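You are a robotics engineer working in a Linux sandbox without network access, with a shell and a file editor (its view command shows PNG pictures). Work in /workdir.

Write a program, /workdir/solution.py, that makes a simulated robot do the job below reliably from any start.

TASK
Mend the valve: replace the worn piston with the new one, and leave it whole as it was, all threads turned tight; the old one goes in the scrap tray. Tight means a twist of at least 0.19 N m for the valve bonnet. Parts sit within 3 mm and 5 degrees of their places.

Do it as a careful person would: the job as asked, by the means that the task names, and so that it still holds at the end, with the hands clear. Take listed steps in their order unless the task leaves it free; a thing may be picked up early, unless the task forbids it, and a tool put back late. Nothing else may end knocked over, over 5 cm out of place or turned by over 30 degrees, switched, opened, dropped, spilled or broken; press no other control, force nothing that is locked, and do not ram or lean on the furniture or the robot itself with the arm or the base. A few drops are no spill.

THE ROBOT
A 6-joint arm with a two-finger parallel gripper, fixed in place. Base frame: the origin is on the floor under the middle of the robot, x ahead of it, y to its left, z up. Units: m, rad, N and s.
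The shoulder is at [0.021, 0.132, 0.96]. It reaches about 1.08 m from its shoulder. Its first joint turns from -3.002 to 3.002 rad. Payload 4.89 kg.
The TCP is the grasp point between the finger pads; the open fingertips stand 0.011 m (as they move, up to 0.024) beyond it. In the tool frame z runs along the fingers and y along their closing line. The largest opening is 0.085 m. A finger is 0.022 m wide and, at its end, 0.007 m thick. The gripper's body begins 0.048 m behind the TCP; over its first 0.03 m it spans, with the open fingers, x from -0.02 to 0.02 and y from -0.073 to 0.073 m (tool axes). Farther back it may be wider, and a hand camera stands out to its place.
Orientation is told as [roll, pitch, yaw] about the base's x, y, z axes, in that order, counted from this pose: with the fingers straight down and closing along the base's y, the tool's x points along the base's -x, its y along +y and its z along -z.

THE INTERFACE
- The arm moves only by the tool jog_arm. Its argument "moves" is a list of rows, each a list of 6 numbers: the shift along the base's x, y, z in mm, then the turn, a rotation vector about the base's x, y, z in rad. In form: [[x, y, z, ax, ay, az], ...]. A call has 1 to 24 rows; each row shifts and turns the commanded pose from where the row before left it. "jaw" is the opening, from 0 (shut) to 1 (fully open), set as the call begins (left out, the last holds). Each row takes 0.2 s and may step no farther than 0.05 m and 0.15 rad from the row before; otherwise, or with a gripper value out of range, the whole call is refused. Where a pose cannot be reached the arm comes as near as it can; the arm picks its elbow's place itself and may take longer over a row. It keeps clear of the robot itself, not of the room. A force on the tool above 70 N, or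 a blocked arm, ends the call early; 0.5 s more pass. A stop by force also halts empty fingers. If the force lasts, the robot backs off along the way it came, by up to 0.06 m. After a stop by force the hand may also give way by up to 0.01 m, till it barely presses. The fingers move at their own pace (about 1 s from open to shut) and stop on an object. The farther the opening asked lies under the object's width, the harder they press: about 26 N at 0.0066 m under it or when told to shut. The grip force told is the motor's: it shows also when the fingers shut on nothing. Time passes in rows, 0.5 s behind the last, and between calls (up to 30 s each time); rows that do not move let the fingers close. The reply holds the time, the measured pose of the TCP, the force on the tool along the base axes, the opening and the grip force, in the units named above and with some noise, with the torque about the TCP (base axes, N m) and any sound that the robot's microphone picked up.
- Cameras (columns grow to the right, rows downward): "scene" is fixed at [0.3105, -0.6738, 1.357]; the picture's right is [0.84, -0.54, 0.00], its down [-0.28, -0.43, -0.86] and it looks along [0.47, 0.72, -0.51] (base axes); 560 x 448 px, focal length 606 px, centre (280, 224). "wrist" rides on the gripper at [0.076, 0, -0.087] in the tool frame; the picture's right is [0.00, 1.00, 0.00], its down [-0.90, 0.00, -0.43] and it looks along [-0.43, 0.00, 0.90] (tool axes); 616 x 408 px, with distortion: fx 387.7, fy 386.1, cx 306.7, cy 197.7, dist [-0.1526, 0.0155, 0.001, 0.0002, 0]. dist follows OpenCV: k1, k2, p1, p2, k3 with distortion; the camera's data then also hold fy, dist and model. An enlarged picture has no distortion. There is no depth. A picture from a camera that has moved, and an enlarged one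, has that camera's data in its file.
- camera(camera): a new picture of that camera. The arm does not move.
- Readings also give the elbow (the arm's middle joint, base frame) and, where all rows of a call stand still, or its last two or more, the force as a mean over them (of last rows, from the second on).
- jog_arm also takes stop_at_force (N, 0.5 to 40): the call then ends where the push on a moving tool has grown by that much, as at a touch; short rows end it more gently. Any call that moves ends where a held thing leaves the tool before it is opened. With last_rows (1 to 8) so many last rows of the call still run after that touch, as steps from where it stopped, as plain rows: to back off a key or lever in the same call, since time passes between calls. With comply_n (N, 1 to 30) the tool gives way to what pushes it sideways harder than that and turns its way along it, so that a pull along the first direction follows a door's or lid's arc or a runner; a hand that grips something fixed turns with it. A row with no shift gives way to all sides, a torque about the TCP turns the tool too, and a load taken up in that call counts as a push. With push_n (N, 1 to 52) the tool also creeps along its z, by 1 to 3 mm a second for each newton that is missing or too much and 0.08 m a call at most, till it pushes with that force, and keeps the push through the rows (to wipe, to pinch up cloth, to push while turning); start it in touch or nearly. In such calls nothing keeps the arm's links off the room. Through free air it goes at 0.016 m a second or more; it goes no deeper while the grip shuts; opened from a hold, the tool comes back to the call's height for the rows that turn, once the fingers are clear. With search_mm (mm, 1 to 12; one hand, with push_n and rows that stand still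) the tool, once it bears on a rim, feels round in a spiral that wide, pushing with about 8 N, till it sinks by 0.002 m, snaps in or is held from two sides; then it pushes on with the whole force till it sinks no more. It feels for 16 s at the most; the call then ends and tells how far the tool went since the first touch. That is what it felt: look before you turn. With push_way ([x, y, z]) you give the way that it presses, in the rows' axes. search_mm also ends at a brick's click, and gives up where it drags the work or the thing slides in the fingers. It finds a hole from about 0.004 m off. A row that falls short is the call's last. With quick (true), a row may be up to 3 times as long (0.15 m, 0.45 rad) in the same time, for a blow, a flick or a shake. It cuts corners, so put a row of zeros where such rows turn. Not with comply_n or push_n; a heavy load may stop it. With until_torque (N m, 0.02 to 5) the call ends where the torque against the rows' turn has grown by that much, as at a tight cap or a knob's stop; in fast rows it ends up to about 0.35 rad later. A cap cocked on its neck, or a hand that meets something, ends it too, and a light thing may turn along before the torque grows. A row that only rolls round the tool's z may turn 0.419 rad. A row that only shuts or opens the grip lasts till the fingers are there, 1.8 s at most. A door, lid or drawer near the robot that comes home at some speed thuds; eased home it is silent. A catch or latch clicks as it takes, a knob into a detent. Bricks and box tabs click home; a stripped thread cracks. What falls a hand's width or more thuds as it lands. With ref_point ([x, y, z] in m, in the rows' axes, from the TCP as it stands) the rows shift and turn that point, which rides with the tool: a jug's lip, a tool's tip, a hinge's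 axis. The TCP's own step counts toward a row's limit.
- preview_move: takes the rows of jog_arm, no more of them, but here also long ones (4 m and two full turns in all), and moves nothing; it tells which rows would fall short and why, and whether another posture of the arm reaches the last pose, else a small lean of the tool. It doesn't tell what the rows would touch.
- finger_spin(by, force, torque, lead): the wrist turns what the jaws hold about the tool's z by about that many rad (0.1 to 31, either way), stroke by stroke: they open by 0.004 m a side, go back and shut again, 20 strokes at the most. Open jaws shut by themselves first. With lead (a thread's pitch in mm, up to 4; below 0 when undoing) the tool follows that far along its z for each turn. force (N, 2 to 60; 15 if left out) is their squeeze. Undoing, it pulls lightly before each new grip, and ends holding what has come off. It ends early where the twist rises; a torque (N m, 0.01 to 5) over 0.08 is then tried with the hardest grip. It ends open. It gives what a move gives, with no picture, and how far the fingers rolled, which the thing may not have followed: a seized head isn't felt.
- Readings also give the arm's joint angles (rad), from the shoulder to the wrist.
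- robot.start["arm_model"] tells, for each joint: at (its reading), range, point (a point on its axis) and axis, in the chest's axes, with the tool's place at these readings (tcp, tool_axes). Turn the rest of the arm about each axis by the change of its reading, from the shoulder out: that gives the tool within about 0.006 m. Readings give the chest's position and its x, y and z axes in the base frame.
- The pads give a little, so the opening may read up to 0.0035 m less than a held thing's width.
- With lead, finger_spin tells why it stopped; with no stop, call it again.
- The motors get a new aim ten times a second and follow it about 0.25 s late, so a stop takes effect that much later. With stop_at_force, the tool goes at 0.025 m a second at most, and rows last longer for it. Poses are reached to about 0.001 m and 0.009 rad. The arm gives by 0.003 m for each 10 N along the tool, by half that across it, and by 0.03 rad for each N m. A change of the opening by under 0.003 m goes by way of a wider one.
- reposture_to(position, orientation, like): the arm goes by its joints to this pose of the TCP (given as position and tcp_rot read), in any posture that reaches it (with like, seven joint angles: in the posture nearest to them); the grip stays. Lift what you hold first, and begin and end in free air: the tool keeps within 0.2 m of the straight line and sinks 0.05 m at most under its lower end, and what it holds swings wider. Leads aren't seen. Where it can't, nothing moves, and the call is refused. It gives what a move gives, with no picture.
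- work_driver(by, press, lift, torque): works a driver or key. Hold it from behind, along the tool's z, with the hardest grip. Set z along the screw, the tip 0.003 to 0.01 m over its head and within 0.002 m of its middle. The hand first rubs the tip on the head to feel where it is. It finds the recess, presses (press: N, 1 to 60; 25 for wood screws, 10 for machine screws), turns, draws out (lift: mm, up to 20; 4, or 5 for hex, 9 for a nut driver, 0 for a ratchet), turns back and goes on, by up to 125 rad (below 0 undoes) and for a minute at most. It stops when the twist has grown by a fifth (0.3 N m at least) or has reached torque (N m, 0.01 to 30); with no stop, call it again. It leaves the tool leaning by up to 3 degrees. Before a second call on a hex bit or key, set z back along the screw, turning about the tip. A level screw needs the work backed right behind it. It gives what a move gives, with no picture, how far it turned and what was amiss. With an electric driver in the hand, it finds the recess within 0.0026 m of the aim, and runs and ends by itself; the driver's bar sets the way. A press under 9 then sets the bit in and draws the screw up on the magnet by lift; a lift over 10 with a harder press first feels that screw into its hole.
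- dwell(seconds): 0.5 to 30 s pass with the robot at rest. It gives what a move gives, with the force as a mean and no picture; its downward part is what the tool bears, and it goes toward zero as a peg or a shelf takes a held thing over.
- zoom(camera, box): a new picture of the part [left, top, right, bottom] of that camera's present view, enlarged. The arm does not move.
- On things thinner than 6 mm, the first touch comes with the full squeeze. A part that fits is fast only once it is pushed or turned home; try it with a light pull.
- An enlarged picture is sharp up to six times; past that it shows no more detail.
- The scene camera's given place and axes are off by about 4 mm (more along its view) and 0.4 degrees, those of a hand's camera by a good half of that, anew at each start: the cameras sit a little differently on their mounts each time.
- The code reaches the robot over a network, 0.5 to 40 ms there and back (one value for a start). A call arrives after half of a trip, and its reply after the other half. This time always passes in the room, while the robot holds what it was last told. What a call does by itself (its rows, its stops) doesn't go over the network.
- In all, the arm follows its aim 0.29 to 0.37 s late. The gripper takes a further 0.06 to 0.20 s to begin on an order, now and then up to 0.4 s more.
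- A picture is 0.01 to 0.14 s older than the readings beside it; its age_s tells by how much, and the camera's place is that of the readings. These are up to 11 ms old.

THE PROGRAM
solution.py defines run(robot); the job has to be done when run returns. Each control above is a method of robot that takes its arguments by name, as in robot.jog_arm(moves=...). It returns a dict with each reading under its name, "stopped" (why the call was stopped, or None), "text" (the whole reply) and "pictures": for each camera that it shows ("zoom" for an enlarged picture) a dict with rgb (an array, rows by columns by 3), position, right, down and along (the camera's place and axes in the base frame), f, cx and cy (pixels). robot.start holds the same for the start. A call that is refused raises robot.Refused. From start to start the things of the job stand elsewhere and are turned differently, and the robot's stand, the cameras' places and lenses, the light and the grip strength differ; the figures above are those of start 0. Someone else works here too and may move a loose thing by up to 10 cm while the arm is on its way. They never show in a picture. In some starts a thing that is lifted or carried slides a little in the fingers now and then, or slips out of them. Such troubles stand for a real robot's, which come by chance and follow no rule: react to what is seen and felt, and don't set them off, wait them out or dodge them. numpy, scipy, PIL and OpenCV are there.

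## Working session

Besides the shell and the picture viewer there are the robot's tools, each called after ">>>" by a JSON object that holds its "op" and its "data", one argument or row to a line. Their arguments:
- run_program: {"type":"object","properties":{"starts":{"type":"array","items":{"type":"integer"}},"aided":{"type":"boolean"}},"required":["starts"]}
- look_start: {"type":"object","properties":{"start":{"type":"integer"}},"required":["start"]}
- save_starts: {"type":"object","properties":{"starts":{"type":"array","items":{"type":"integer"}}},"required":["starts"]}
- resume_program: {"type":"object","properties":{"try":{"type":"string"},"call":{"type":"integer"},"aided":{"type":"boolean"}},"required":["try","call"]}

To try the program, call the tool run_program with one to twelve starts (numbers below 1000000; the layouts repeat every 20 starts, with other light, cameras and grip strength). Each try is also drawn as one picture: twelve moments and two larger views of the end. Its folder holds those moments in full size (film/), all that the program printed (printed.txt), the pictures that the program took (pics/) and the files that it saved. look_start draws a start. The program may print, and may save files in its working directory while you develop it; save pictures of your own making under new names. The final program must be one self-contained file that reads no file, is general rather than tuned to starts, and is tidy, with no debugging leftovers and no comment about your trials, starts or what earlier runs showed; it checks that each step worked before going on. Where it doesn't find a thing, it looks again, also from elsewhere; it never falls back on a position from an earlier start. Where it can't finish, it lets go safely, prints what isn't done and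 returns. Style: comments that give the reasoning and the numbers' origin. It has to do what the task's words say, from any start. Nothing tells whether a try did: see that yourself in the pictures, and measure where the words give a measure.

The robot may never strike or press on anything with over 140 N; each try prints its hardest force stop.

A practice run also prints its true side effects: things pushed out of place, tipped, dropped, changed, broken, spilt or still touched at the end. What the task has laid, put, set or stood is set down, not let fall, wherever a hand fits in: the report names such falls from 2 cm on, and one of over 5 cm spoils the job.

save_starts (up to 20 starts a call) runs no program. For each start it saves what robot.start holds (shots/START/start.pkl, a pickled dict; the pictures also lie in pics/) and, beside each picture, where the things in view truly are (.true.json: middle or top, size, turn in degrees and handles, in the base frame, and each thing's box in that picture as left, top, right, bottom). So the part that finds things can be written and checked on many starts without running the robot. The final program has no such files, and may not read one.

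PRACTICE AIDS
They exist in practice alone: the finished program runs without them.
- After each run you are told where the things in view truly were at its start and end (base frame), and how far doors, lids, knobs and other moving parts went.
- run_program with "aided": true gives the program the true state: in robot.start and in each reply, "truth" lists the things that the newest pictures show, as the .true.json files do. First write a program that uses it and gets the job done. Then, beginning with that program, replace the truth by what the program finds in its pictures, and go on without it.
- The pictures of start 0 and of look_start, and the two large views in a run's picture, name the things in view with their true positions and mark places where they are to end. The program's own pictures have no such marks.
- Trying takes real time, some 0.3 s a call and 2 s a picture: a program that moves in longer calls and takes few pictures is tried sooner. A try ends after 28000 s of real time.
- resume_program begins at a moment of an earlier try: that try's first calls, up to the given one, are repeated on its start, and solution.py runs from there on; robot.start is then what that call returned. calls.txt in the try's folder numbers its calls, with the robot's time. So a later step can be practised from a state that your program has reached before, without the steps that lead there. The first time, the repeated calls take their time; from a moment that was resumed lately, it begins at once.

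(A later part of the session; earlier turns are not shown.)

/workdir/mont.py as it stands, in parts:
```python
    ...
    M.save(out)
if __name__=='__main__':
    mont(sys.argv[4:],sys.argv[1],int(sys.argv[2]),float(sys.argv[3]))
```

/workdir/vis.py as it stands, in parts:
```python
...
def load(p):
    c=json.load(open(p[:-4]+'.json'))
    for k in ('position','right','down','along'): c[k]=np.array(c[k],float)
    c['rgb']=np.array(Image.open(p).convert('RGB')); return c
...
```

View /workdir/v/a.png

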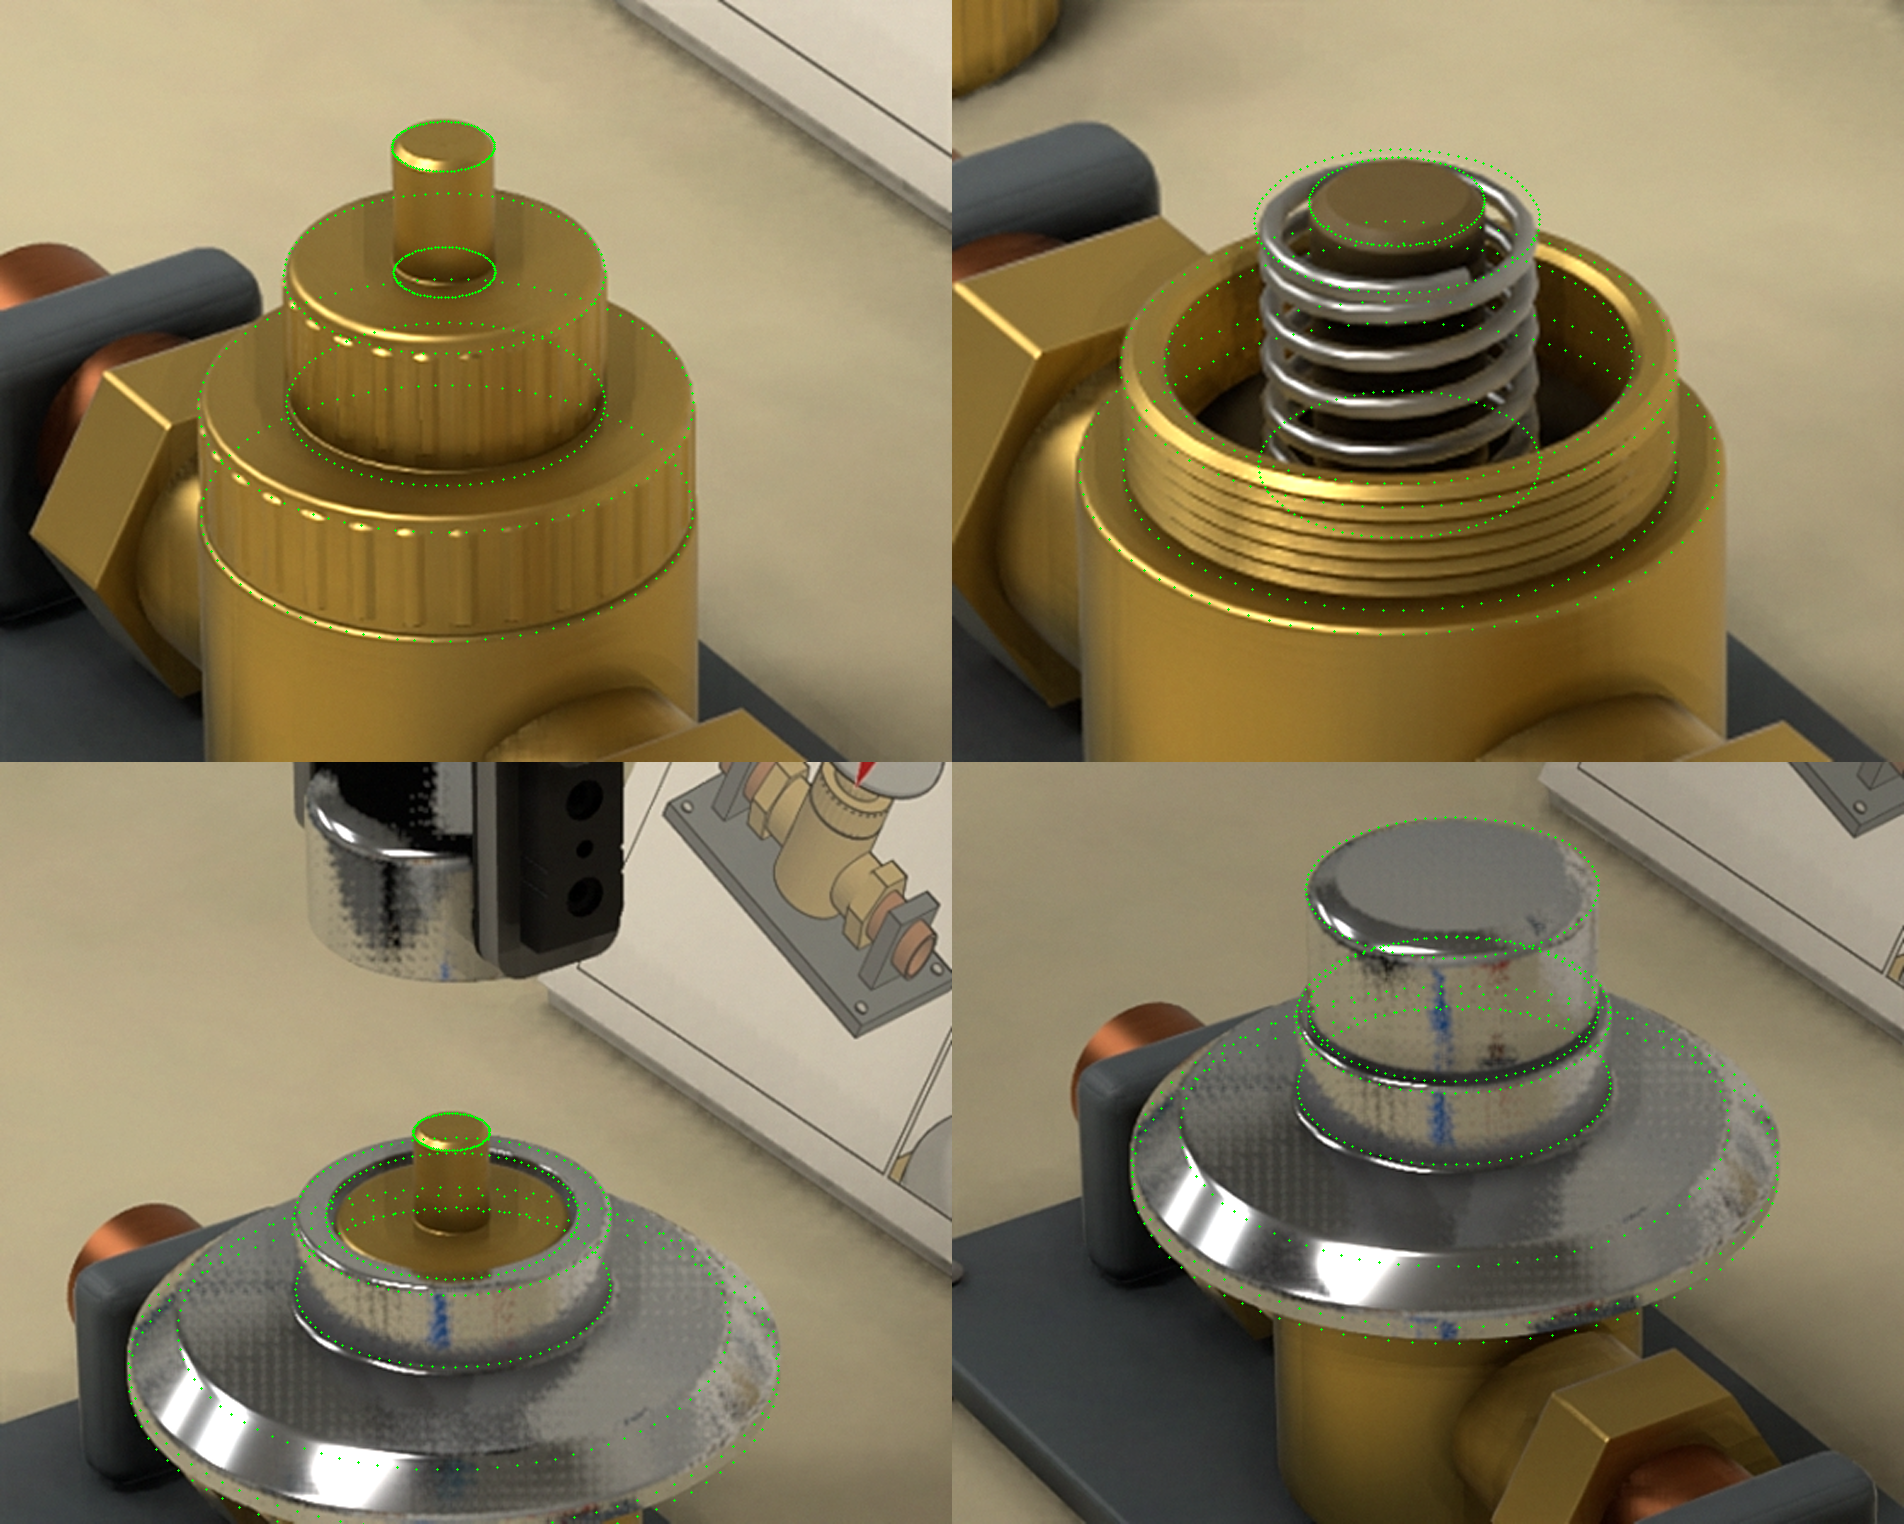

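```bash
cd /workdir; cat > aided.py <<'EOF'
import numpy as np, math, pickle
from scipy.spatial.transform import Rotation as Rot
np.set_printoptions(precision=4,suppress=True,linewidth=200)
T=0.74
PART={'push knob':dict(h=0.0255,w=0.046,seat=0.096,H=0.024),'chrome rose':dict(h=0.040,w=0.050,seat=0.066,H=0.029),
 'valve bonnet':dict(h=0.040,w=0.038,seat=0.066,H=0.05),'valve spring':dict(h=0.037,w=0.026,seat=0.060,H=0.026),
 'worn piston':dict(h=0.071,w=0.016,seat=0.026,H=0.062),'new piston':dict(h=0.071,w=0.016,seat=0.026,H=0.062)}
class Lost(Exception): pass
class A:
    def __init__(s,robot):
        s.r=robot; s.last=robot.start; s.cp=s.p.copy(); s.cR=s.R; s.log=[]; s.known={t['name']:t for t in robot.start['truth']}; s.held=None
    @property
    def p(s): return np.array(s.last['position'])
    @property
    def R(s): return Rot.from_euler('xyz',s.last['tcp_rot'])
    def say(s,tag):
        r=s.last; print(tag,'t',r['t'],'p',r['position'],r['tcp_rot'],'F',r['ft_force'],'T',r['wrist_torque'],'o',r['opening'],'g',r['grasp_force'])
    def jog(s,rows,**k):
        rows=np.array(rows,float); r=s.last=s.r.jog_arm(moves=rows.tolist(),**k)
        ex=[l for l in r['text'].split('\n') if l.split(':')[0] not in ('t','position','tcp_rot','ft_force','wrist_torque','opening','grasp_force','joint angles','elbow','chest position','chest axes','mean force') and not l.startswith('joints allow') and 'as much as was asked' not in l]
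        if ex: s.say('  !! %s keys %s'%(ex,[k for k in r if k not in s.r.start]))
        if r['stopped']:
            d=rows[:,:3].sum(0)/1000; n=np.linalg.norm(d)
            if 'as much as was asked' in r['stopped']: s.cp=s.cp+d/n*((s.p-s.cp)@d/n)
            else: s.cp=s.p.copy(); s.cR=s.R
        else:
            for row in rows: s.cp=s.cp+row[:3]/1000; s.cR=Rot.from_rotvec(row[3:])*s.cR
        if s.held and r['opening']<PART[s.held]['w']-0.006 or (s.held and r['stopped'] and 'asked' not in r['stopped']):
            s.say('LOST '+s.held); h=s.held; s.held=None; raise Lost(h)
        return r
    def rows(s,pts,R=None,step=0.045):
        out=[]; p=s.cp; cR=s.cR
        for q in pts:
            d=np.array(q)-p; rv=np.zeros(3) if R is None else (R*cR.inv()).as_rotvec()
            if np.linalg.norm(d)<1e-4 and np.linalg.norm(rv)<1e-3: continue
            n=max(1,math.ceil(np.linalg.norm(d)/step),math.ceil(np.linalg.norm(rv)/0.145))
            out+=[list(d*1000/n)+list(rv/n)]*n; p=np.array(q); cR=cR if R is None else R
        return out
    def go(s,*pts,R=Rot.identity(),step=0.045,**k):
        rows=s.rows(pts,R,step)+[[0]*6]
        for i in range(0,len(rows),24): s.jog(rows[i:i+24],**k)
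    def settle(s,p,tol=0.0005):
        for i in range(3):
            e=np.array(p)-s.p
            if np.abs(e[:2]).max()<tol and abs(e[2])<0.001: break
            s.jog([list(e*800)+[0,0,0]])
    def spin(s,ang,dz=0,**k):
        n=math.ceil(abs(ang)/0.41); return s.jog([[0,0,dz/n,0,0,ang/n]]*n,**k)
    def dz(s,mm,n=1,**k): return s.jog([[0,0,mm/n,0,0,0]]*n,**k)
    def jaw(s,w): return s.jog([[0]*6],jaw=min(1,max(0,w/0.085)))
    def cam(s,tag,c='wrist',name=None):
        r=s.r.camera(camera=c)
        for t in r['truth']:
            old=s.known.get(t['name'])
            if old and 'centre' in t and t['name'] not in (name,s.held) and np.linalg.norm(np.subtract(t['centre'],old['centre']))>0.008: print('  MOVED',tag,old,t)
            s.known[t['name']]=t
        s.log.append(dict(tag=tag,pic=r['pictures'][c],cam=c,truth=r['truth'],last={k:v for k,v in s.last.items() if k not in('pictures','truth')},held=s.held,name=name))
        if name:
            t=[t for t in r['truth'] if t['name']==name]
            if t: print('  ',tag,name,'foot-tcp',np.round((np.array(t[0]['centre'])-[0,0,PART[name]['H']/2]-s.p+[0,0,PART[name]['h']])*1000,1),'tilt',t[0]['tilt'],'t',s.last['t'])
            else: print('  ',tag,name,'not seen')
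    def xy(s,name): return np.array((s.known[name].get('centre') or s.known[name]['top'])[:2])
    def over(s,xy,z,zt=0.91,**k):
        zt=max(zt,s.cp[2],z); s.go([*s.cp[:2],zt],[*xy,zt],[*xy,z],**k)
    def grip(s,name,xy,foot):
        P=PART[name]; g=[*xy,foot+P['h']]
        s.go([*xy,s.cp[2]],[*xy,g[2]+0.008],jaw=min(1,(P['w']+0.024)/0.085)); s.go(g); s.settle(g); s.jaw(0); s.say('grip '+name)
        if abs(s.last['opening']-P['w'])>0.004: raise Lost(name)
        s.held=name
    def release(s):
        w=PART[s.held]['w']; n=s.held; s.held=None; s.jaw(w+0.02); s.go(s.cp+[0,0,0.06]); s.cam('released',name=n)
    def pick(s,name):
        for i in range(3):
            xy=s.xy(name); s.over(xy,T+PART[name]['h']+0.07,jaw=1); s.cam('look',name=name)
            if np.linalg.norm(xy-s.xy(name))<0.01: break
            print('  MOVED',name,xy,s.xy(name))
        s.grip(name,s.xy(name),T); s.cam('gripped',name=name)
    def put(s,xy,foot=T):
        P=PART[s.held]; s.over(xy,foot+P['h']+0.02); s.cam('before put',name=s.held); s.dz(-30,15,stop_at_force=3); s.say('put %.4f'%(s.p[2]-foot-P['h'])); s.release()
    def insert(s,V,clear,force=4):
        P=PART[s.held]; z=T+P['seat']+P['h']; s.over(V,z+clear); s.settle([*V,z+clear]); s.cam('before insert',name=s.held)
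        n=min(24,math.ceil((clear+0.005)/0.003)); s.dz(-(clear+0.005)*1000,n,stop_at_force=force); s.say('insert %.4f'%(s.p[2]-z))
        if s.p[2]-z>0.003: raise Lost('jam')
def job(a):
    V=a.xy('push knob'); print('V',V)
    a.over(V+[-0.03,0],T+0.30,zt=1.04); a.cam('survey0')
    a.go([*V,T+0.17]); a.cam('survey1')
    for k,sg in enumerate((1,-1)):
        R=Rot.from_rotvec([sg*0.45,0,0]); a.go(np.array([*V,T+0.04])+R.apply([0,0,0.15]),R=R); a.cam('survey%d'%(2+k))
    a.go([*V,T+0.18]); a.spin(2.2); a.cam('survey4'); a.spin(-4.4); a.cam('survey5'); a.spin(2.2)
    spots=[]; obs=[a.xy('new piston')]
    cand=[V+[x,y] for x in np.arange(-0.16,0.03,0.01) for y in np.arange(-0.05,0.35,0.01)]
    for name,r in (('valve spring',0.035),('valve bonnet',0.045),('push knob',0.045),('chrome rose',0.06)):
        ok=[c for c in cand if np.hypot(max(0,abs(c[0]-V[0])-0.05),max(0,abs(c[1]-V[1])-0.1))>r+0.02 and np.linalg.norm(c-obs[0])>r+0.06 and all(np.linalg.norm(c-q)>r+rq+0.01 for _,q,rq in spots) and np.hypot(c[0]-0.06,c[1])<0.84]
        spots.append((name,min(ok,key=lambda c:np.linalg.norm(c-V)),r))
    spot={n:q for n,q,_ in spots}; print(spot)
    for name in ('push knob','chrome rose'):
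        if name!='push knob': a.over(V,0.91,jaw=1); a.cam('valve')
        a.grip(name,V,T+PART[name]['seat']); a.cam('gripped',name=name); a.dz(12,4); a.dz(20,2); a.put(spot[name])
    a.over(V,0.91,jaw=1); a.cam('valve')
    a.spin(-2.85); a.go([*V,0.85],R=None,jaw=0.65); a.go([*V,0.84],R=None)
    for i in range(4):
        if i: a.jaw(0.05); a.spin(-5.7)
        a.jaw(0); a.spin(5.7,1.8 if i<3 else 1.0); a.say('undo')
    a.held='valve bonnet'; a.dz(8,3); a.say('pull'); a.dz(25,2); a.spin(-2.85); a.cam('lifted',name=a.held); a.put(spot['valve bonnet'])
    for name in ('valve spring','worn piston'):
        a.over(V,0.90,jaw=1); a.cam('valve'); a.grip(name,V,T+PART[name]['seat']); a.cam('gripped',name=name); a.dz(50,5)
        if name=='valve spring': a.put(spot[name])
        else:
            xy=a.xy('scrap'); d=xy-[0.06,0]; r=np.linalg.norm(d); xy=xy-d/r*min(0.02,max(0,r-0.86))
            a.over(xy,0.88,zt=0.89); a.cam('tray',name=name); a.put(xy,T+0.004)
    a.over(V,0.90,jaw=1); a.cam('valve')
    a.pick('new piston'); a.insert(V,0.052); a.release()
    a.pick('valve spring'); a.insert(V,0.034); a.release()
    a.pick('valve bonnet'); a.insert(V,0.028); a.held=None; a.dz(-1)
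    for i in range(5):
        if i: a.jaw(0.05); a.spin(5.7); a.jaw(0)
        ang=5.7 if i else 2.85
        r=a.spin(-ang,-ang/math.pi,until_torque=0.2); a.say('screw')
        if r['stopped']: break
    for i in range(3): a.spin(-0.1); a.say('tight')
    a.jaw(0.06); a.dz(60,2); a.spin(-a.last['tcp_rot'][2]); a.cam('released',name='valve bonnet')
    a.pick('chrome rose'); a.insert(V,0.05); a.release()
    a.pick('push knob'); a.insert(V,0.02,8); a.release()
def run(robot):
    a=A(robot)
    try: job(a)
    except Lost as e:
        print('LOST',e); a.cam('lost0'); a.jaw(0.085); a.go(a.cp+[0,0,0.08]); a.cam('lost1'); a.cam('lost2','scene'); print([t for t in a.known.values() if t['name']==e.args[0]])
    finally: pickle.dump(a.log,open('log.pkl','wb'))
EOF
cp aided.py solution.py
```

```text
(no output)
```

>>> {"op": "run_program", "data": {
  "starts": [1,2,3,6],
  "aided": true
}}

```text
start 1: the program ran to its end; ended at 104 s after 70 calls; force stops 0; side effects: none; picture: runs/010_start1/film.png
truly, at the start (base frame, m): new piston middle [0.73, -0.154, 0.771], turned 53.0 degrees; chrome rose middle [0.84, 0.0, 0.821], turned -90.0 degrees; push knob middle [0.84, 0.0, 0.848], turned -90.0 degrees; scrap top [0.906, -0.233, 0.744], turned -79.0 degrees
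truly, at the end (base frame, m): new piston middle [0.73, -0.154, 0.771], turned 53.0 degrees; valve spring middle [0.84, 0.0, 0.813], turned -90.0 degrees; chrome rose middle [0.73, 0.211, 0.754], turned -90.0 degrees; valve bonnet middle [0.758, 0.123, 0.76], turned 89.0 degrees; push knob middle [0.839, 0.17, 0.752], turned -90.0 degrees; worn piston middle [0.84, 0.0, 0.797], turned -90.0 degrees; scrap top [0.906, -0.233, 0.744], turned -79.0 degrees; scrap tray middle [0.906, -0.233, 0.757], turned -79.0 degrees; valve leaflet middle [1.138, -0.066, 0.873], turned -87.0 degrees
 gripped push knob foot-tcp [-0.3  0.2 -0.9] tilt 0 t 21.2
  !! ['heard: pop'] keys ["joints allow a turn about the tool's z of", 'heard'] t 22.7 p [0.8398, -0.0001, 0.8742] [0.0, -0.002, -0.002] F [-0.4, 0.3, -0.1] T [-0.01, -0.01, 0.0] o 0.0462 g 30.0
   before put push knob foot-tcp [-0.5 -0.1 -1.2] tilt 0 t 26.2
put 0.0008 t 29.3 p [0.8391, 0.1697, 0.7663] [0.0, -0.002, -0.002] F [0.5, 0.5, 0.6] T [0.03, 0.0, 0.01] o 0.0462 g 29.7
   released push knob foot-tcp [ -0.8  -0.1 -61. ] tilt 0 t 31.8
grip chrome rose t 39.2 p [0.8399, -0.0, 0.8463] [0.002, -0.002, -0.002] F [0.5, 0.0, 0.5] T [0.01, 0.01, 0.03] o 0.05 g 29.0
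   gripped chrome rose foot-tcp [0.1 0.  0.2] tilt 0 t 39.2
   before put chrome rose foot-tcp [ 0.1  0.1 -0.3] tilt 0 t 44.7
put 0.0001 t 47.7 p [0.7299, 0.2106, 0.7801] [0.0, 0.002, -0.002] F [0.1, -0.7, 0.4] T [0.04, -0.04, -0.05] o 0.05 g 28.6
   released chrome rose foot-tcp [ -0.2   0.9 -59.8] tilt 0 t 50.2
undo t 63.8 p [0.8401, -0.0002, 0.8417] [-0.002, 0.0, 2.855] F [2.6, -1.6, 1.5] T [0.0, 0.05, -0.08] o 0.0377 g 30.1
undo t 73.2 p [0.8396, -0.0001, 0.8436] [-0.001, 0.0, 2.854] F [-0.7, -0.1, 2.9] T [-0.03, 0.01, -0.02] o 0.0376 g 29.7
undo t 84.0 p [0.8399, -0.0002, 0.8446] [0.002, -0.002, 2.852] F [-0.1, 0.7, -0.2] T [-0.02, 0.0, -0.03] o 0.0377 g 29.8
undo t 94.0 p [0.8399, -0.0005, 0.8451] [0.0, 0.0, 2.85] F [-0.6, -0.5, -1.8] T [0.02, -0.06, -0.03] o 0.0381 g 29.4
pull t 95.3 p [0.8392, 0.0004, 0.854] [0.0, 0.0, 2.848] F [-0.9, 0.1, -1.7] T [-0.01, 0.02, 0.04] o 0.0381 g 29.3
   lifted valve bonnet foot-tcp [ 0.4  0.  -0.8] tilt 0 t 98.4
  !! ['heard: thud', 'stopped in row 9: the held thing left the tool; the commanded pose is now the measured one'] keys ["joints allow a turn about the tool's z of", 'heard', 'stopped in row 9'] t 100.8 p [0.7212, 0.0904, 0.8377] [0.004, -0.002, -0.004] F [0.5, 0.2, -0.3] T [0.01, 0.11, 0.01] o 0.0001 g 24.3
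LOST valve bonnet t 100.8 p [0.7212, 0.0904, 0.8377] [0.004, -0.002, -0.004] F [0.5, 0.2, -0.3] T [0.01, 0.11, 0.01] o 0.0001 g 24.3
LOST valve bonnet
  MOVED lost0 {'name': 'valve bonnet', 'centre': [0.84, 0.0, 0.863], 'size': [0.059, 0.059, 0.05], 'yaw': -22.0, 'tilt': 0, 'foot_top_z': [0.838, 0.888]} {'name': 'valve bonnet', 'centre': [0.758, 0.125, 0.76], 'size': [0.059, 0.059, 0.05], 'yaw': 89.0, 'tilt': 121, 'foot_top_z': [0.712, 0.809]}
[{'name': 'valve bonnet', 'centre': [0.758, 0.123, 0.76], 'size': [0.059, 0.059, 0.05], 'yaw': 89.0, 'tilt': 122, 'foot_top_z': [0.712, 0.808]}]

start 2: the program ran to its end; ended at 275 s after 198 calls; force stops 0; side effects: none; picture: runs/010_start2/film.png
truly, at the start (base frame, m): new piston middle [0.619, -0.257, 0.771], turned -77.0 degrees; chrome rose middle [0.79, -0.1, 0.821], turned -90.0 degrees; push knob middle [0.79, -0.1, 0.848], turned -90.0 degrees; scrap top [0.799, -0.346, 0.744], turned -92.0 degrees
truly, at the end (base frame, m): chrome rose middle [0.791, -0.1, 0.821], turned -91.0 degrees; push knob middle [0.79, -0.1, 0.848], turned -90.0 degrees; worn piston middle [0.799, -0.346, 0.775], turned -90.0 degrees; scrap top [0.799, -0.346, 0.744], turned -92.0 degrees; valve leaflet middle [1.02, -0.148, 0.873], turned -89.0 degrees; scrap tray middle [0.799, -0.346, 0.757], turned -92.0 degrees
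0, 0.01, 0.05] o 0.0381 g 25.7
screw t 200.9 p [0.7901, -0.0999, 0.8458] [0.005, 0.0, -2.953] F [-0.1, -0.7, -0.3] T [-0.01, 0.0, 0.06] o 0.0381 g 25.6
screw t 211.6 p [0.7899, -0.0998, 0.8435] [0.005, 0.0, -2.958] F [0.2, 0.7, 0.5] T [0.0, -0.04, 0.08] o 0.0376 g 25.6
screw t 221.2 p [0.7903, -0.0999, 0.8417] [0.002, -0.004, -2.953] F [0.2, -0.5, 0.3] T [0.0, 0.03, 0.05] o 0.0374 g 26.1
  !! ['stopped in row 14: the torque grew by the amount asked; the commanded pose is now the measured one'] keys ["joints allow a turn about the tool's z of", 'stopped in row 14'] t 230.4 p [0.7901, -0.0996, 0.8417] [0.003, 0.002, -1.885] F [-1.8, 2.2, 2.3] T [0.0, 0.06, -0.25] o 0.0371 g 26.5
screw t 230.4 p [0.7901, -0.0996, 0.8417] [0.003, 0.002, -1.885] F [-1.8, 2.2, 2.3] T [0.0, 0.06, -0.25] o 0.0371 g 26.5
tight t 231.3 p [0.79, -0.0998, 0.8417] [0.002, -0.002, -1.901] F [0.5, 0.3, 0.4] T [-0.01, 0.01, 0.34] o 0.0371 g 25.6
tight t 232.2 p [0.7901, -0.0996, 0.8416] [0.002, -0.003, -2.0] F [-0.2, 0.0, 0.8] T [0.0, 0.0, 0.4] o 0.0377 g 25.1
tight t 233.1 p [0.7902, -0.0996, 0.8416] [0.002, -0.004, -2.1] F [0.9, -0.2, 0.8] T [0.0, 0.03, 0.31] o 0.0381 g 25.5
   released valve bonnet foot-tcp [ -0.6   0.  -61.1] tilt 0 t 237.4
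   look chrome rose foot-tcp [  0.1  -0.1 -71.6] tilt 0 t 240.1
grip chrome rose t 244.6 p [0.6793, 0.1099, 0.7807] [0.003, -0.004, 0.077] F [0.4, -0.4, -0.5] T [0.06, -0.05, 0.0] o 0.0496 g 25.9
   gripped chrome rose foot-tcp [-0.3  0.1 -0.2] tilt 0 t 244.6
   before insert chrome rose foot-tcp [ 0.1 -0.6 -0.2] tilt 0 t 250.2
insert 0.0011 t 254.5 p [0.7904, -0.1001, 0.8471] [-0.001, -0.007, 0.07] F [-1.2, -0.4, 0.0] T [0.03, 0.01, 0.02] o 0.0496 g 25.8
   released chrome rose foot-tcp [  0.6   0.2 -61.7] tilt 0 t 257.5
   look push knob foot-tcp [  0.5  -0.8 -70.9] tilt 0 t 259.8
grip push knob t 266.3 p [0.7898, 0.0705, 0.7663] [-0.001, -0.007, 0.07] F [-0.1, -0.1, 0.5] T [0.03, -0.02, 0.02] o 0.0463 g 25.7
   gripped push knob foot-tcp [-0.8 -0.5 -0.8] tilt 0 t 266.3
   before insert push knob foot-tcp [-0.4 -0.1 -1.6] tilt 0 t 269.9
  !! ['heard: snap'] keys ["joints allow a turn about the tool's z of", 'heard', 'stopped in row 9'] t 272.5 p [0.7907, -0.0999, 0.8624] [-0.001, -0.009, 0.07] F [0.3, -0.6, 1.1] T [-0.01, -0.02, -0.03] o 0.0463 g 25.1
insert 0.0009 t 272.5 p [0.7907, -0.0999, 0.8624] [-0.001, -0.009, 0.07] F [0.3, -0.6, 1.1] T [-0.01, -0.02, -0.03] o 0.0463 g 25.1
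   released push knob foot-tcp [  0.6  -1.5 -61. ] tilt 0 t 275.1

start 3: the program ran to its end; ended at 268 s after 191 calls; force stops 0; side effects: none; picture: runs/010_start3/film.png
truly, at the start (base frame, m): new piston middle [0.55, -0.158, 0.771], turned 104.0 degrees; chrome rose middle [0.74, -0.05, 0.821], turned -90.0 degrees; push knob middle [0.74, -0.05, 0.848], turned -90.0 degrees; scrap top [0.703, -0.313, 0.744], turned -55.0 degrees
truly, at the end (base frame, m): chrome rose middle [0.74, -0.05, 0.821], turned -90.0 degrees; push knob middle [0.74, -0.05, 0.848], turned -90.0 degrees; worn piston middle [0.704, -0.312, 0.775], turned -90.0 degrees; scrap top [0.703, -0.313, 0.744], turned -55.0 degrees; valve leaflet middle [0.952, -0.033, 0.873], turned -102.0 degrees; scrap tray middle [0.703, -0.313, 0.757], turned -55.0 degrees
.4] T [-0.04, 0.03, 0.02] o 0.0383 g 37.9
screw t 199.6 p [0.7395, -0.0503, 0.8451] [0.002, 0.0, -2.909] F [-3.4, -1.7, -0.2] T [0.0, -0.05, 0.04] o 0.0383 g 38.0
screw t 209.3 p [0.7403, -0.05, 0.8432] [0.005, -0.002, -2.908] F [0.2, 0.2, 0.0] T [0.0, -0.01, 0.09] o 0.0374 g 37.9
screw t 219.2 p [0.7405, -0.0502, 0.8415] [0.005, 0.0, -2.908] F [0.1, -0.1, -0.6] T [0.02, 0.04, 0.02] o 0.0375 g 37.8
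  !! ['stopped in row 13: the torque grew by the amount asked; the commanded pose is now the measured one'] keys ["joints allow a turn about the tool's z of", 'stopped in row 13'] t 229.2 p [0.7401, -0.05, 0.8406] [0.0, -0.002, -1.785] F [-0.4, -0.3, 0.6] T [0.12, 0.06, -0.07] o 0.0379 g 37.3
screw t 229.2 p [0.7401, -0.05, 0.8406] [0.0, -0.002, -1.785] F [-0.4, -0.3, 0.6] T [0.12, 0.06, -0.07] o 0.0379 g 37.3
tight t 230.1 p [0.7401, -0.05, 0.8406] [0.0, -0.002, -1.827] F [-0.5, -0.8, -0.5] T [-0.05, -0.01, 0.2] o 0.0379 g 37.5
tight t 231.0 p [0.7401, -0.05, 0.8406] [0.0, -0.002, -1.927] F [0.5, -0.2, 0.0] T [-0.02, 0.0, 0.28] o 0.0379 g 37.4
tight t 231.9 p [0.7401, -0.05, 0.8405] [0.0, -0.002, -2.019] F [1.3, 0.3, -0.1] T [0.03, -0.01, 0.33] o 0.0379 g 38.1
   released valve bonnet foot-tcp [ -0.1   0.  -60.5] tilt 0 t 236.0
   look chrome rose foot-tcp [  0.3   0.2 -70.3] tilt 0 t 238.7
grip chrome rose t 243.3 p [0.6309, 0.1598, 0.7796] [0.004, -0.002, 0.047] F [0.2, -1.0, 1.3] T [0.03, 0.04, 0.01] o 0.0497 g 36.8
   gripped chrome rose foot-tcp [0.1 0.2 0.9] tilt 0 t 243.3
   before insert chrome rose foot-tcp [-0.2 -0.2  0.4] tilt 0 t 246.2
insert 0.0002 t 250.6 p [0.7404, -0.0501, 0.8462] [0.003, 0.002, 0.049] F [1.2, -0.3, 0.4] T [-0.03, -0.03, 0.04] o 0.0497 g 36.1
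   released chrome rose foot-tcp [ -0.3   0.  -60.4] tilt 0 t 253.2
   look push knob foot-tcp [  0.9  -0.2 -69.9] tilt 0 t 255.5
grip push knob t 260.1 p [0.7396, 0.1203, 0.7651] [0.003, 0.002, 0.049] F [0.5, -0.3, -0.9] T [-0.01, -0.02, -0.01] o 0.0463 g 37.6
   gripped push knob foot-tcp [ 0.4 -0.3  0.4] tilt 0 t 260.1
   before insert push knob foot-tcp [-0.2 -0.3  0.7] tilt 0 t 262.8
  !! ['heard: snap'] keys ["joints allow a turn about the tool's z of", 'heard', 'stopped in row 9'] t 265.4 p [0.7401, -0.0502, 0.8615] [0.003, 0.002, 0.049] F [0.4, 0.1, 0.6] T [0.0, -0.04, -0.03] o 0.0463 g 37.0
insert 0.0000 t 265.4 p [0.7401, -0.0502, 0.8615] [0.003, 0.002, 0.049] F [0.4, 0.1, 0.6] T [0.0, -0.04, -0.03] o 0.0463 g 37.0
   released push knob foot-tcp [  0.5   0.9 -60.2] tilt 0 t 268.0

start 6: the program ran to its end; ended at 268 s after 192 calls; force stops 0; side effects: none; picture: runs/010_start6/film.png
truly, at the start (base frame, m): new piston middle [0.781, -0.023, 0.771], turned -118.0 degrees; chrome rose middle [0.89, 0.05, 0.821], turned -90.0 degrees; push knob middle [0.89, 0.05, 0.848], turned -90.0 degrees; scrap top [0.853, -0.173, 0.744], turned -96.0 degrees
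truly, at the end (base frame, m): chrome rose middle [0.89, 0.05, 0.821], turned -90.0 degrees; push knob middle [0.89, 0.05, 0.848], turned -90.0 degrees; worn piston middle [0.854, -0.173, 0.775], turned -90.0 degrees; scrap top [0.853, -0.173, 0.744], turned -96.0 degrees; valve leaflet middle [1.14, 0.152, 0.873], turned -84.0 degrees; scrap tray middle [0.853, -0.173, 0.757], turned -96.0 degrees
03, -0.01] o 0.038 g 24.8
screw t 194.2 p [0.8895, 0.0497, 0.8452] [-0.002, -0.003, -2.848] F [-2.9, -1.4, 0.0] T [0.0, 0.02, 0.02] o 0.038 g 24.2
screw t 204.2 p [0.8905, 0.05, 0.8425] [-0.002, 0.0, -2.848] F [-0.5, -0.3, -0.5] T [0.0, 0.0, 0.0] o 0.0376 g 24.3
screw t 214.0 p [0.8907, 0.0502, 0.8419] [0.004, 0.0, -2.85] F [-0.1, 0.6, 2.0] T [-0.01, -0.01, 0.07] o 0.0376 g 24.5
  !! ['stopped in row 14: the torque grew by the amount asked; the commanded pose is now the measured one'] keys ["joints allow a turn about the tool's z of", 'stopped in row 14'] t 223.4 p [0.8902, 0.0504, 0.8396] [0.003, 0.004, -1.74] F [-1.3, 0.8, -0.4] T [-0.02, -0.07, -0.27] o 0.0372 g 24.4
screw t 223.4 p [0.8902, 0.0504, 0.8396] [0.003, 0.004, -1.74] F [-1.3, 0.8, -0.4] T [-0.02, -0.07, -0.27] o 0.0372 g 24.4
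tight t 224.3 p [0.8902, 0.0504, 0.8396] [0.002, 0.003, -1.794] F [-0.8, 0.3, 0.0] T [-0.01, 0.0, 0.33] o 0.0372 g 24.3
tight t 225.2 p [0.8903, 0.0505, 0.8395] [0.002, 0.004, -1.894] F [0.8, -0.4, -0.2] T [0.01, -0.01, 0.39] o 0.0377 g 25.1
tight t 226.1 p [0.8904, 0.0506, 0.8395] [0.001, 0.002, -1.998] F [0.5, 0.3, 0.4] T [0.02, 0.04, 0.27] o 0.038 g 25.2
   released valve bonnet foot-tcp [ -0.4  -0.8 -60. ] tilt 0 t 230.1
   look chrome rose foot-tcp [  0.   -0.1 -70.9] tilt 0 t 232.9
grip chrome rose t 240.1 p [0.7701, 0.2901, 0.7802] [-0.002, -0.004, 0.035] F [-0.7, -1.1, -0.1] T [-0.01, -0.05, -0.01] o 0.0501 g 25.4
   gripped chrome rose foot-tcp [-0.1 -0.1  0.3] tilt 0 t 240.1
   before insert chrome rose foot-tcp [-0.3  0.2 -0.4] tilt 0 t 243.0
insert 0.0004 t 247.6 p [0.8901, 0.0501, 0.8464] [-0.002, -0.005, 0.035] F [0.3, -0.2, 1.1] T [0.0, -0.02, 0.0] o 0.0501 g 24.9
   released chrome rose foot-tcp [ -0.3  -0.1 -60.2] tilt 0 t 250.2
   look push knob foot-tcp [ -0.1   0.6 -69.3] tilt 0 t 252.5
grip push knob t 258.9 p [0.8703, 0.2196, 0.7651] [-0.002, -0.004, 0.035] F [-0.1, 0.3, 0.1] T [0.01, 0.01, 0.01] o 0.0458 g 24.0
   gripped push knob foot-tcp [-0.3  0.4  0.4] tilt 0 t 258.9
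   before insert push knob foot-tcp [-0.2  0.2  0.6] tilt 0 t 262.5
  !! ['heard: snap'] keys ["joints allow a turn about the tool's z of", 'heard', 'stopped in row 9'] t 265.1 p [0.8903, 0.0499, 0.8612] [-0.002, -0.005, 0.035] F [0.1, 0.5, 0.8] T [-0.05, -0.01, -0.07] o 0.0458 g 24.5
insert -0.0003 t 265.1 p [0.8903, 0.0499, 0.8612] [-0.002, -0.005, 0.035] F [0.1, 0.5, 0.8] T [-0.05, -0.01, -0.07] o 0.0458 g 24.5
   released push knob foot-tcp [  0.3   0.9 -59.9] tilt 0 t 267.7
```

```bash
cd /workdir; cat > showlog.py <<'EOF'
import pickle,sys,numpy as np,cv2
from PIL import Image
def sheet(ims,cols,out='v/a.png',s=1.0):
    h=max(i.shape[0] for i in ims);w=max(i.shape[1] for i in ims)
    M=np.zeros((h*((len(ims)+cols-1)//cols),w*cols,3),np.uint8)
    for k,i in enumerate(ims): M[(k//cols)*h:(k//cols)*h+i.shape[0],(k%cols)*w:(k%cols)*w+i.shape[1]]=i
    if s!=1: M=cv2.resize(M,None,fx=s,fy=s,interpolation=cv2.INTER_AREA)
    Image.fromarray(M).save(out)
def lab(im,t):
    im=np.ascontiguousarray(im).copy(); cv2.putText(im,t,(4,16),0,0.55,(255,255,0),1); return im
if __name__=='__main__':
    L=pickle.load(open(f'runs/{sys.argv[1]}/log.pkl','rb'))
    idx=eval(sys.argv[2]); sheet([lab(L[i]['pic']['rgb'],f"{i} {L[i]['tag']} {L[i].get('name')}") for i in idx],int(sys.argv[3]),s=float(sys.argv[4]))
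EOF
python3 showlog.py 010_start1 '[0,1,2,3,4,5,-4,-3,-2]' 3 0.8; grep -h "tilt [1-9]\|MOVED" runs/010*/printed.txt; grep -h "before\|tray" runs/010*/printed.txt | awk '{print}' | cut -c1-80 | head -40
```

```text
  MOVED lost0 {'name': 'valve bonnet', 'centre': [0.84, 0.0, 0.863], 'size': [0.059, 0.059, 0.05], 'yaw': -22.0, 'tilt': 0, 'foot_top_z': [0.838, 0.888]} {'name': 'valve bonnet', 'centre': [0.758, 0.125, 0.76], 'size': [0.059, 0.059, 0.05], 'yaw': 89.0, 'tilt': 121, 'foot_top_z': [0.712, 0.809]}
   before put push knob foot-tcp [-0.5 -0.1 -1.2] tilt 0 t 26.2
   before put chrome rose foot-tcp [ 0.1  0.1 -0.3] tilt 0 t 44.7
   before put push knob foot-tcp [0.3 0.6 0.1] tilt 0 t 29.8
   before put chrome rose foot-tcp [-0.6 -0.2  0. ] tilt 0 t 48.5
   before put valve bonnet foot-tcp [-0.5 -0.5  1.5] tilt 0 t 104.3
   before put valve spring foot-tcp [ 0.4  0.4 -0.4] tilt 0 t 120.0
   tray worn piston foot-tcp [-0.8  0.2  1. ] tilt 0 t 136.7
   before put worn piston foot-tcp [0.  0.4 0.4] tilt 0 t 138.2
   before insert new piston foot-tcp [ 0.6 -0.4  0.9] tilt 0 t 159.9
   before insert valve spring foot-tcp [ 0.4 -0.2 -0.1] tilt 0 t 176.2
   before insert valve bonnet foot-tcp [-0.1 -0.3 -0.7] tilt 0 t 195.2
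   before insert chrome rose foot-tcp [ 0.1 -0.6 -0.2] tilt 0 t 250.2
   before insert push knob foot-tcp [-0.4 -0.1 -1.6] tilt 0 t 269.9
   before put push knob foot-tcp [-0.3 -0.1 -1.4] tilt 0 t 26.7
   before put chrome rose foot-tcp [-0.4 -0.5  0.6] tilt 0 t 45.4
   before put valve bonnet foot-tcp [0.8 0.2 0.8] tilt 0 t 100.2
   before put valve spring foot-tcp [ 0.4 -0.3 -0. ] tilt 0 t 118.0
   tray worn piston foot-tcp [-0.7  0.5 -0.7] tilt 0 t 136.3
   before put worn piston foot-tcp [-0.2 -0.1 -0.2] tilt 0 t 137.8
   before insert new piston foot-tcp [ 0.3 -0.1  0.1] tilt 0 t 157.3
   before insert valve spring foot-tcp [ 0.6  0.2 -0. ] tilt 0 t 175.4
   before insert valve bonnet foot-tcp [-0.3 -0.3  0.3] tilt 0 t 193.8
   before insert chrome rose foot-tcp [-0.2 -0.2  0.4] tilt 0 t 246.2
   before insert push knob foot-tcp [-0.2 -0.3  0.7] tilt 0 t 262.8
   before put push knob foot-tcp [-0.8 -0.1  0.4] tilt 0 t 27.5
   before put chrome rose foot-tcp [-0.7 -0.2 -0.2] tilt 0 t 47.3
   before put valve bonnet foot-tcp [0.  0.4 1.3] tilt 0 t 101.7
   before put valve spring foot-tcp [0.  0.4 0.1] tilt 0 t 117.6
   tray worn piston foot-tcp [-0.2 -0.5 -0.7] tilt 0 t 134.4
   before put worn piston foot-tcp [-0.2 -0.6 -1.2] tilt 0 t 135.9
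   before insert new piston foot-tcp [-0.3 -0.4  0.2] tilt 0 t 153.1
   before insert valve spring foot-tcp [ 0.2 -0.1  0.1] tilt 0 t 171.9
   before insert valve bonnet foot-tcp [-0.5 -0.4  0.6] tilt 0 t 188.3
   before insert chrome rose foot-tcp [-0.3  0.2 -0.4] tilt 0 t 243.0
   before insert push knob foot-tcp [-0.2  0.2  0.6] tilt 0 t 262.5
```

View /workdir/v/a.png

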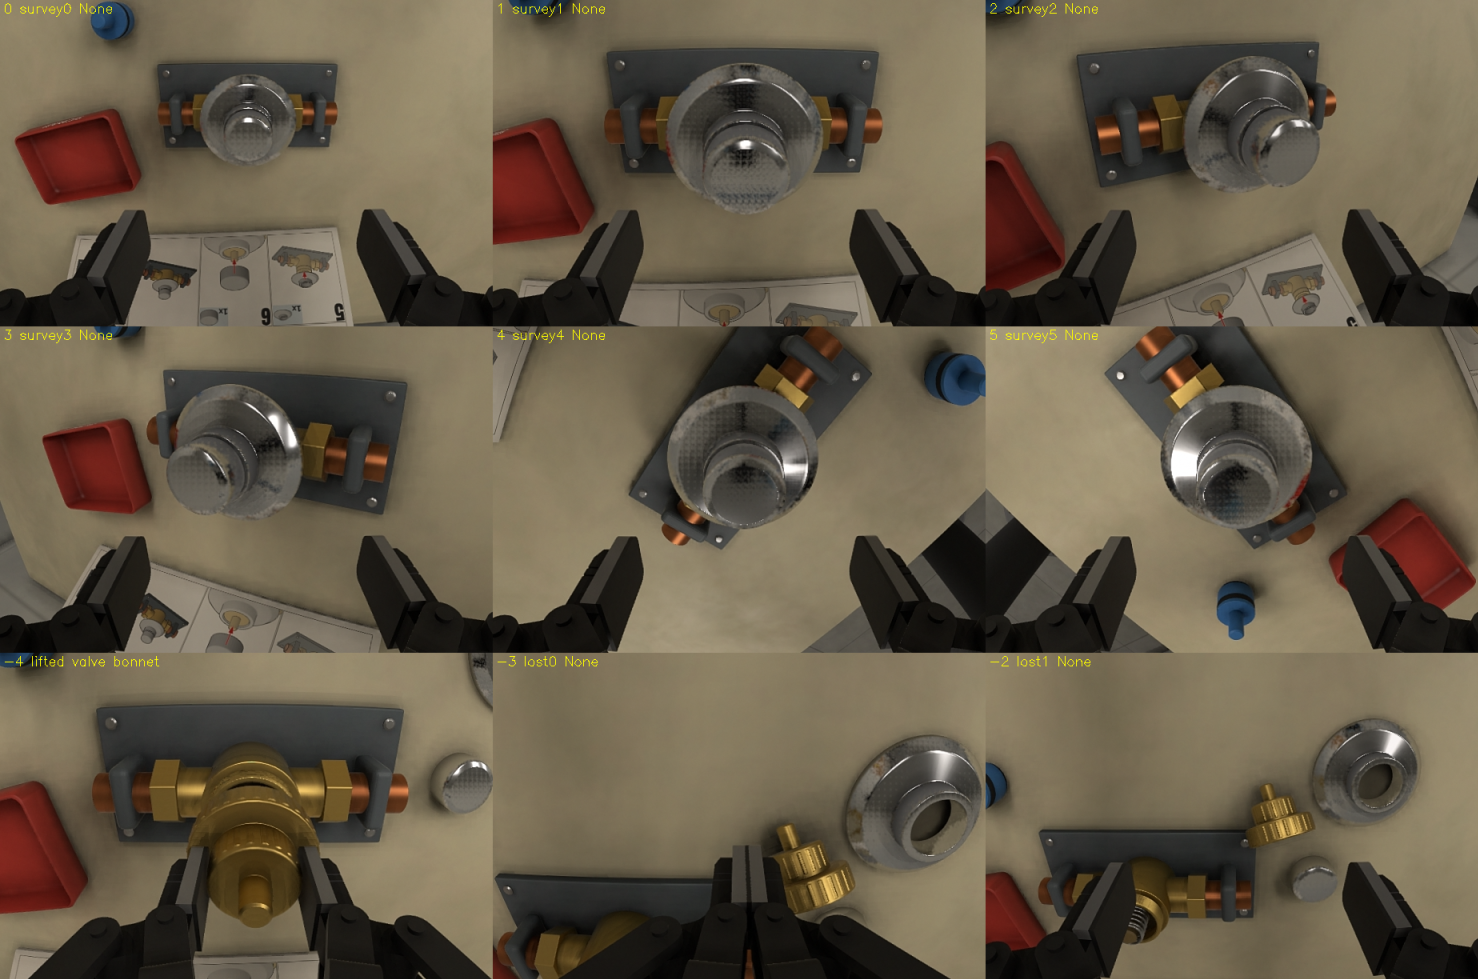

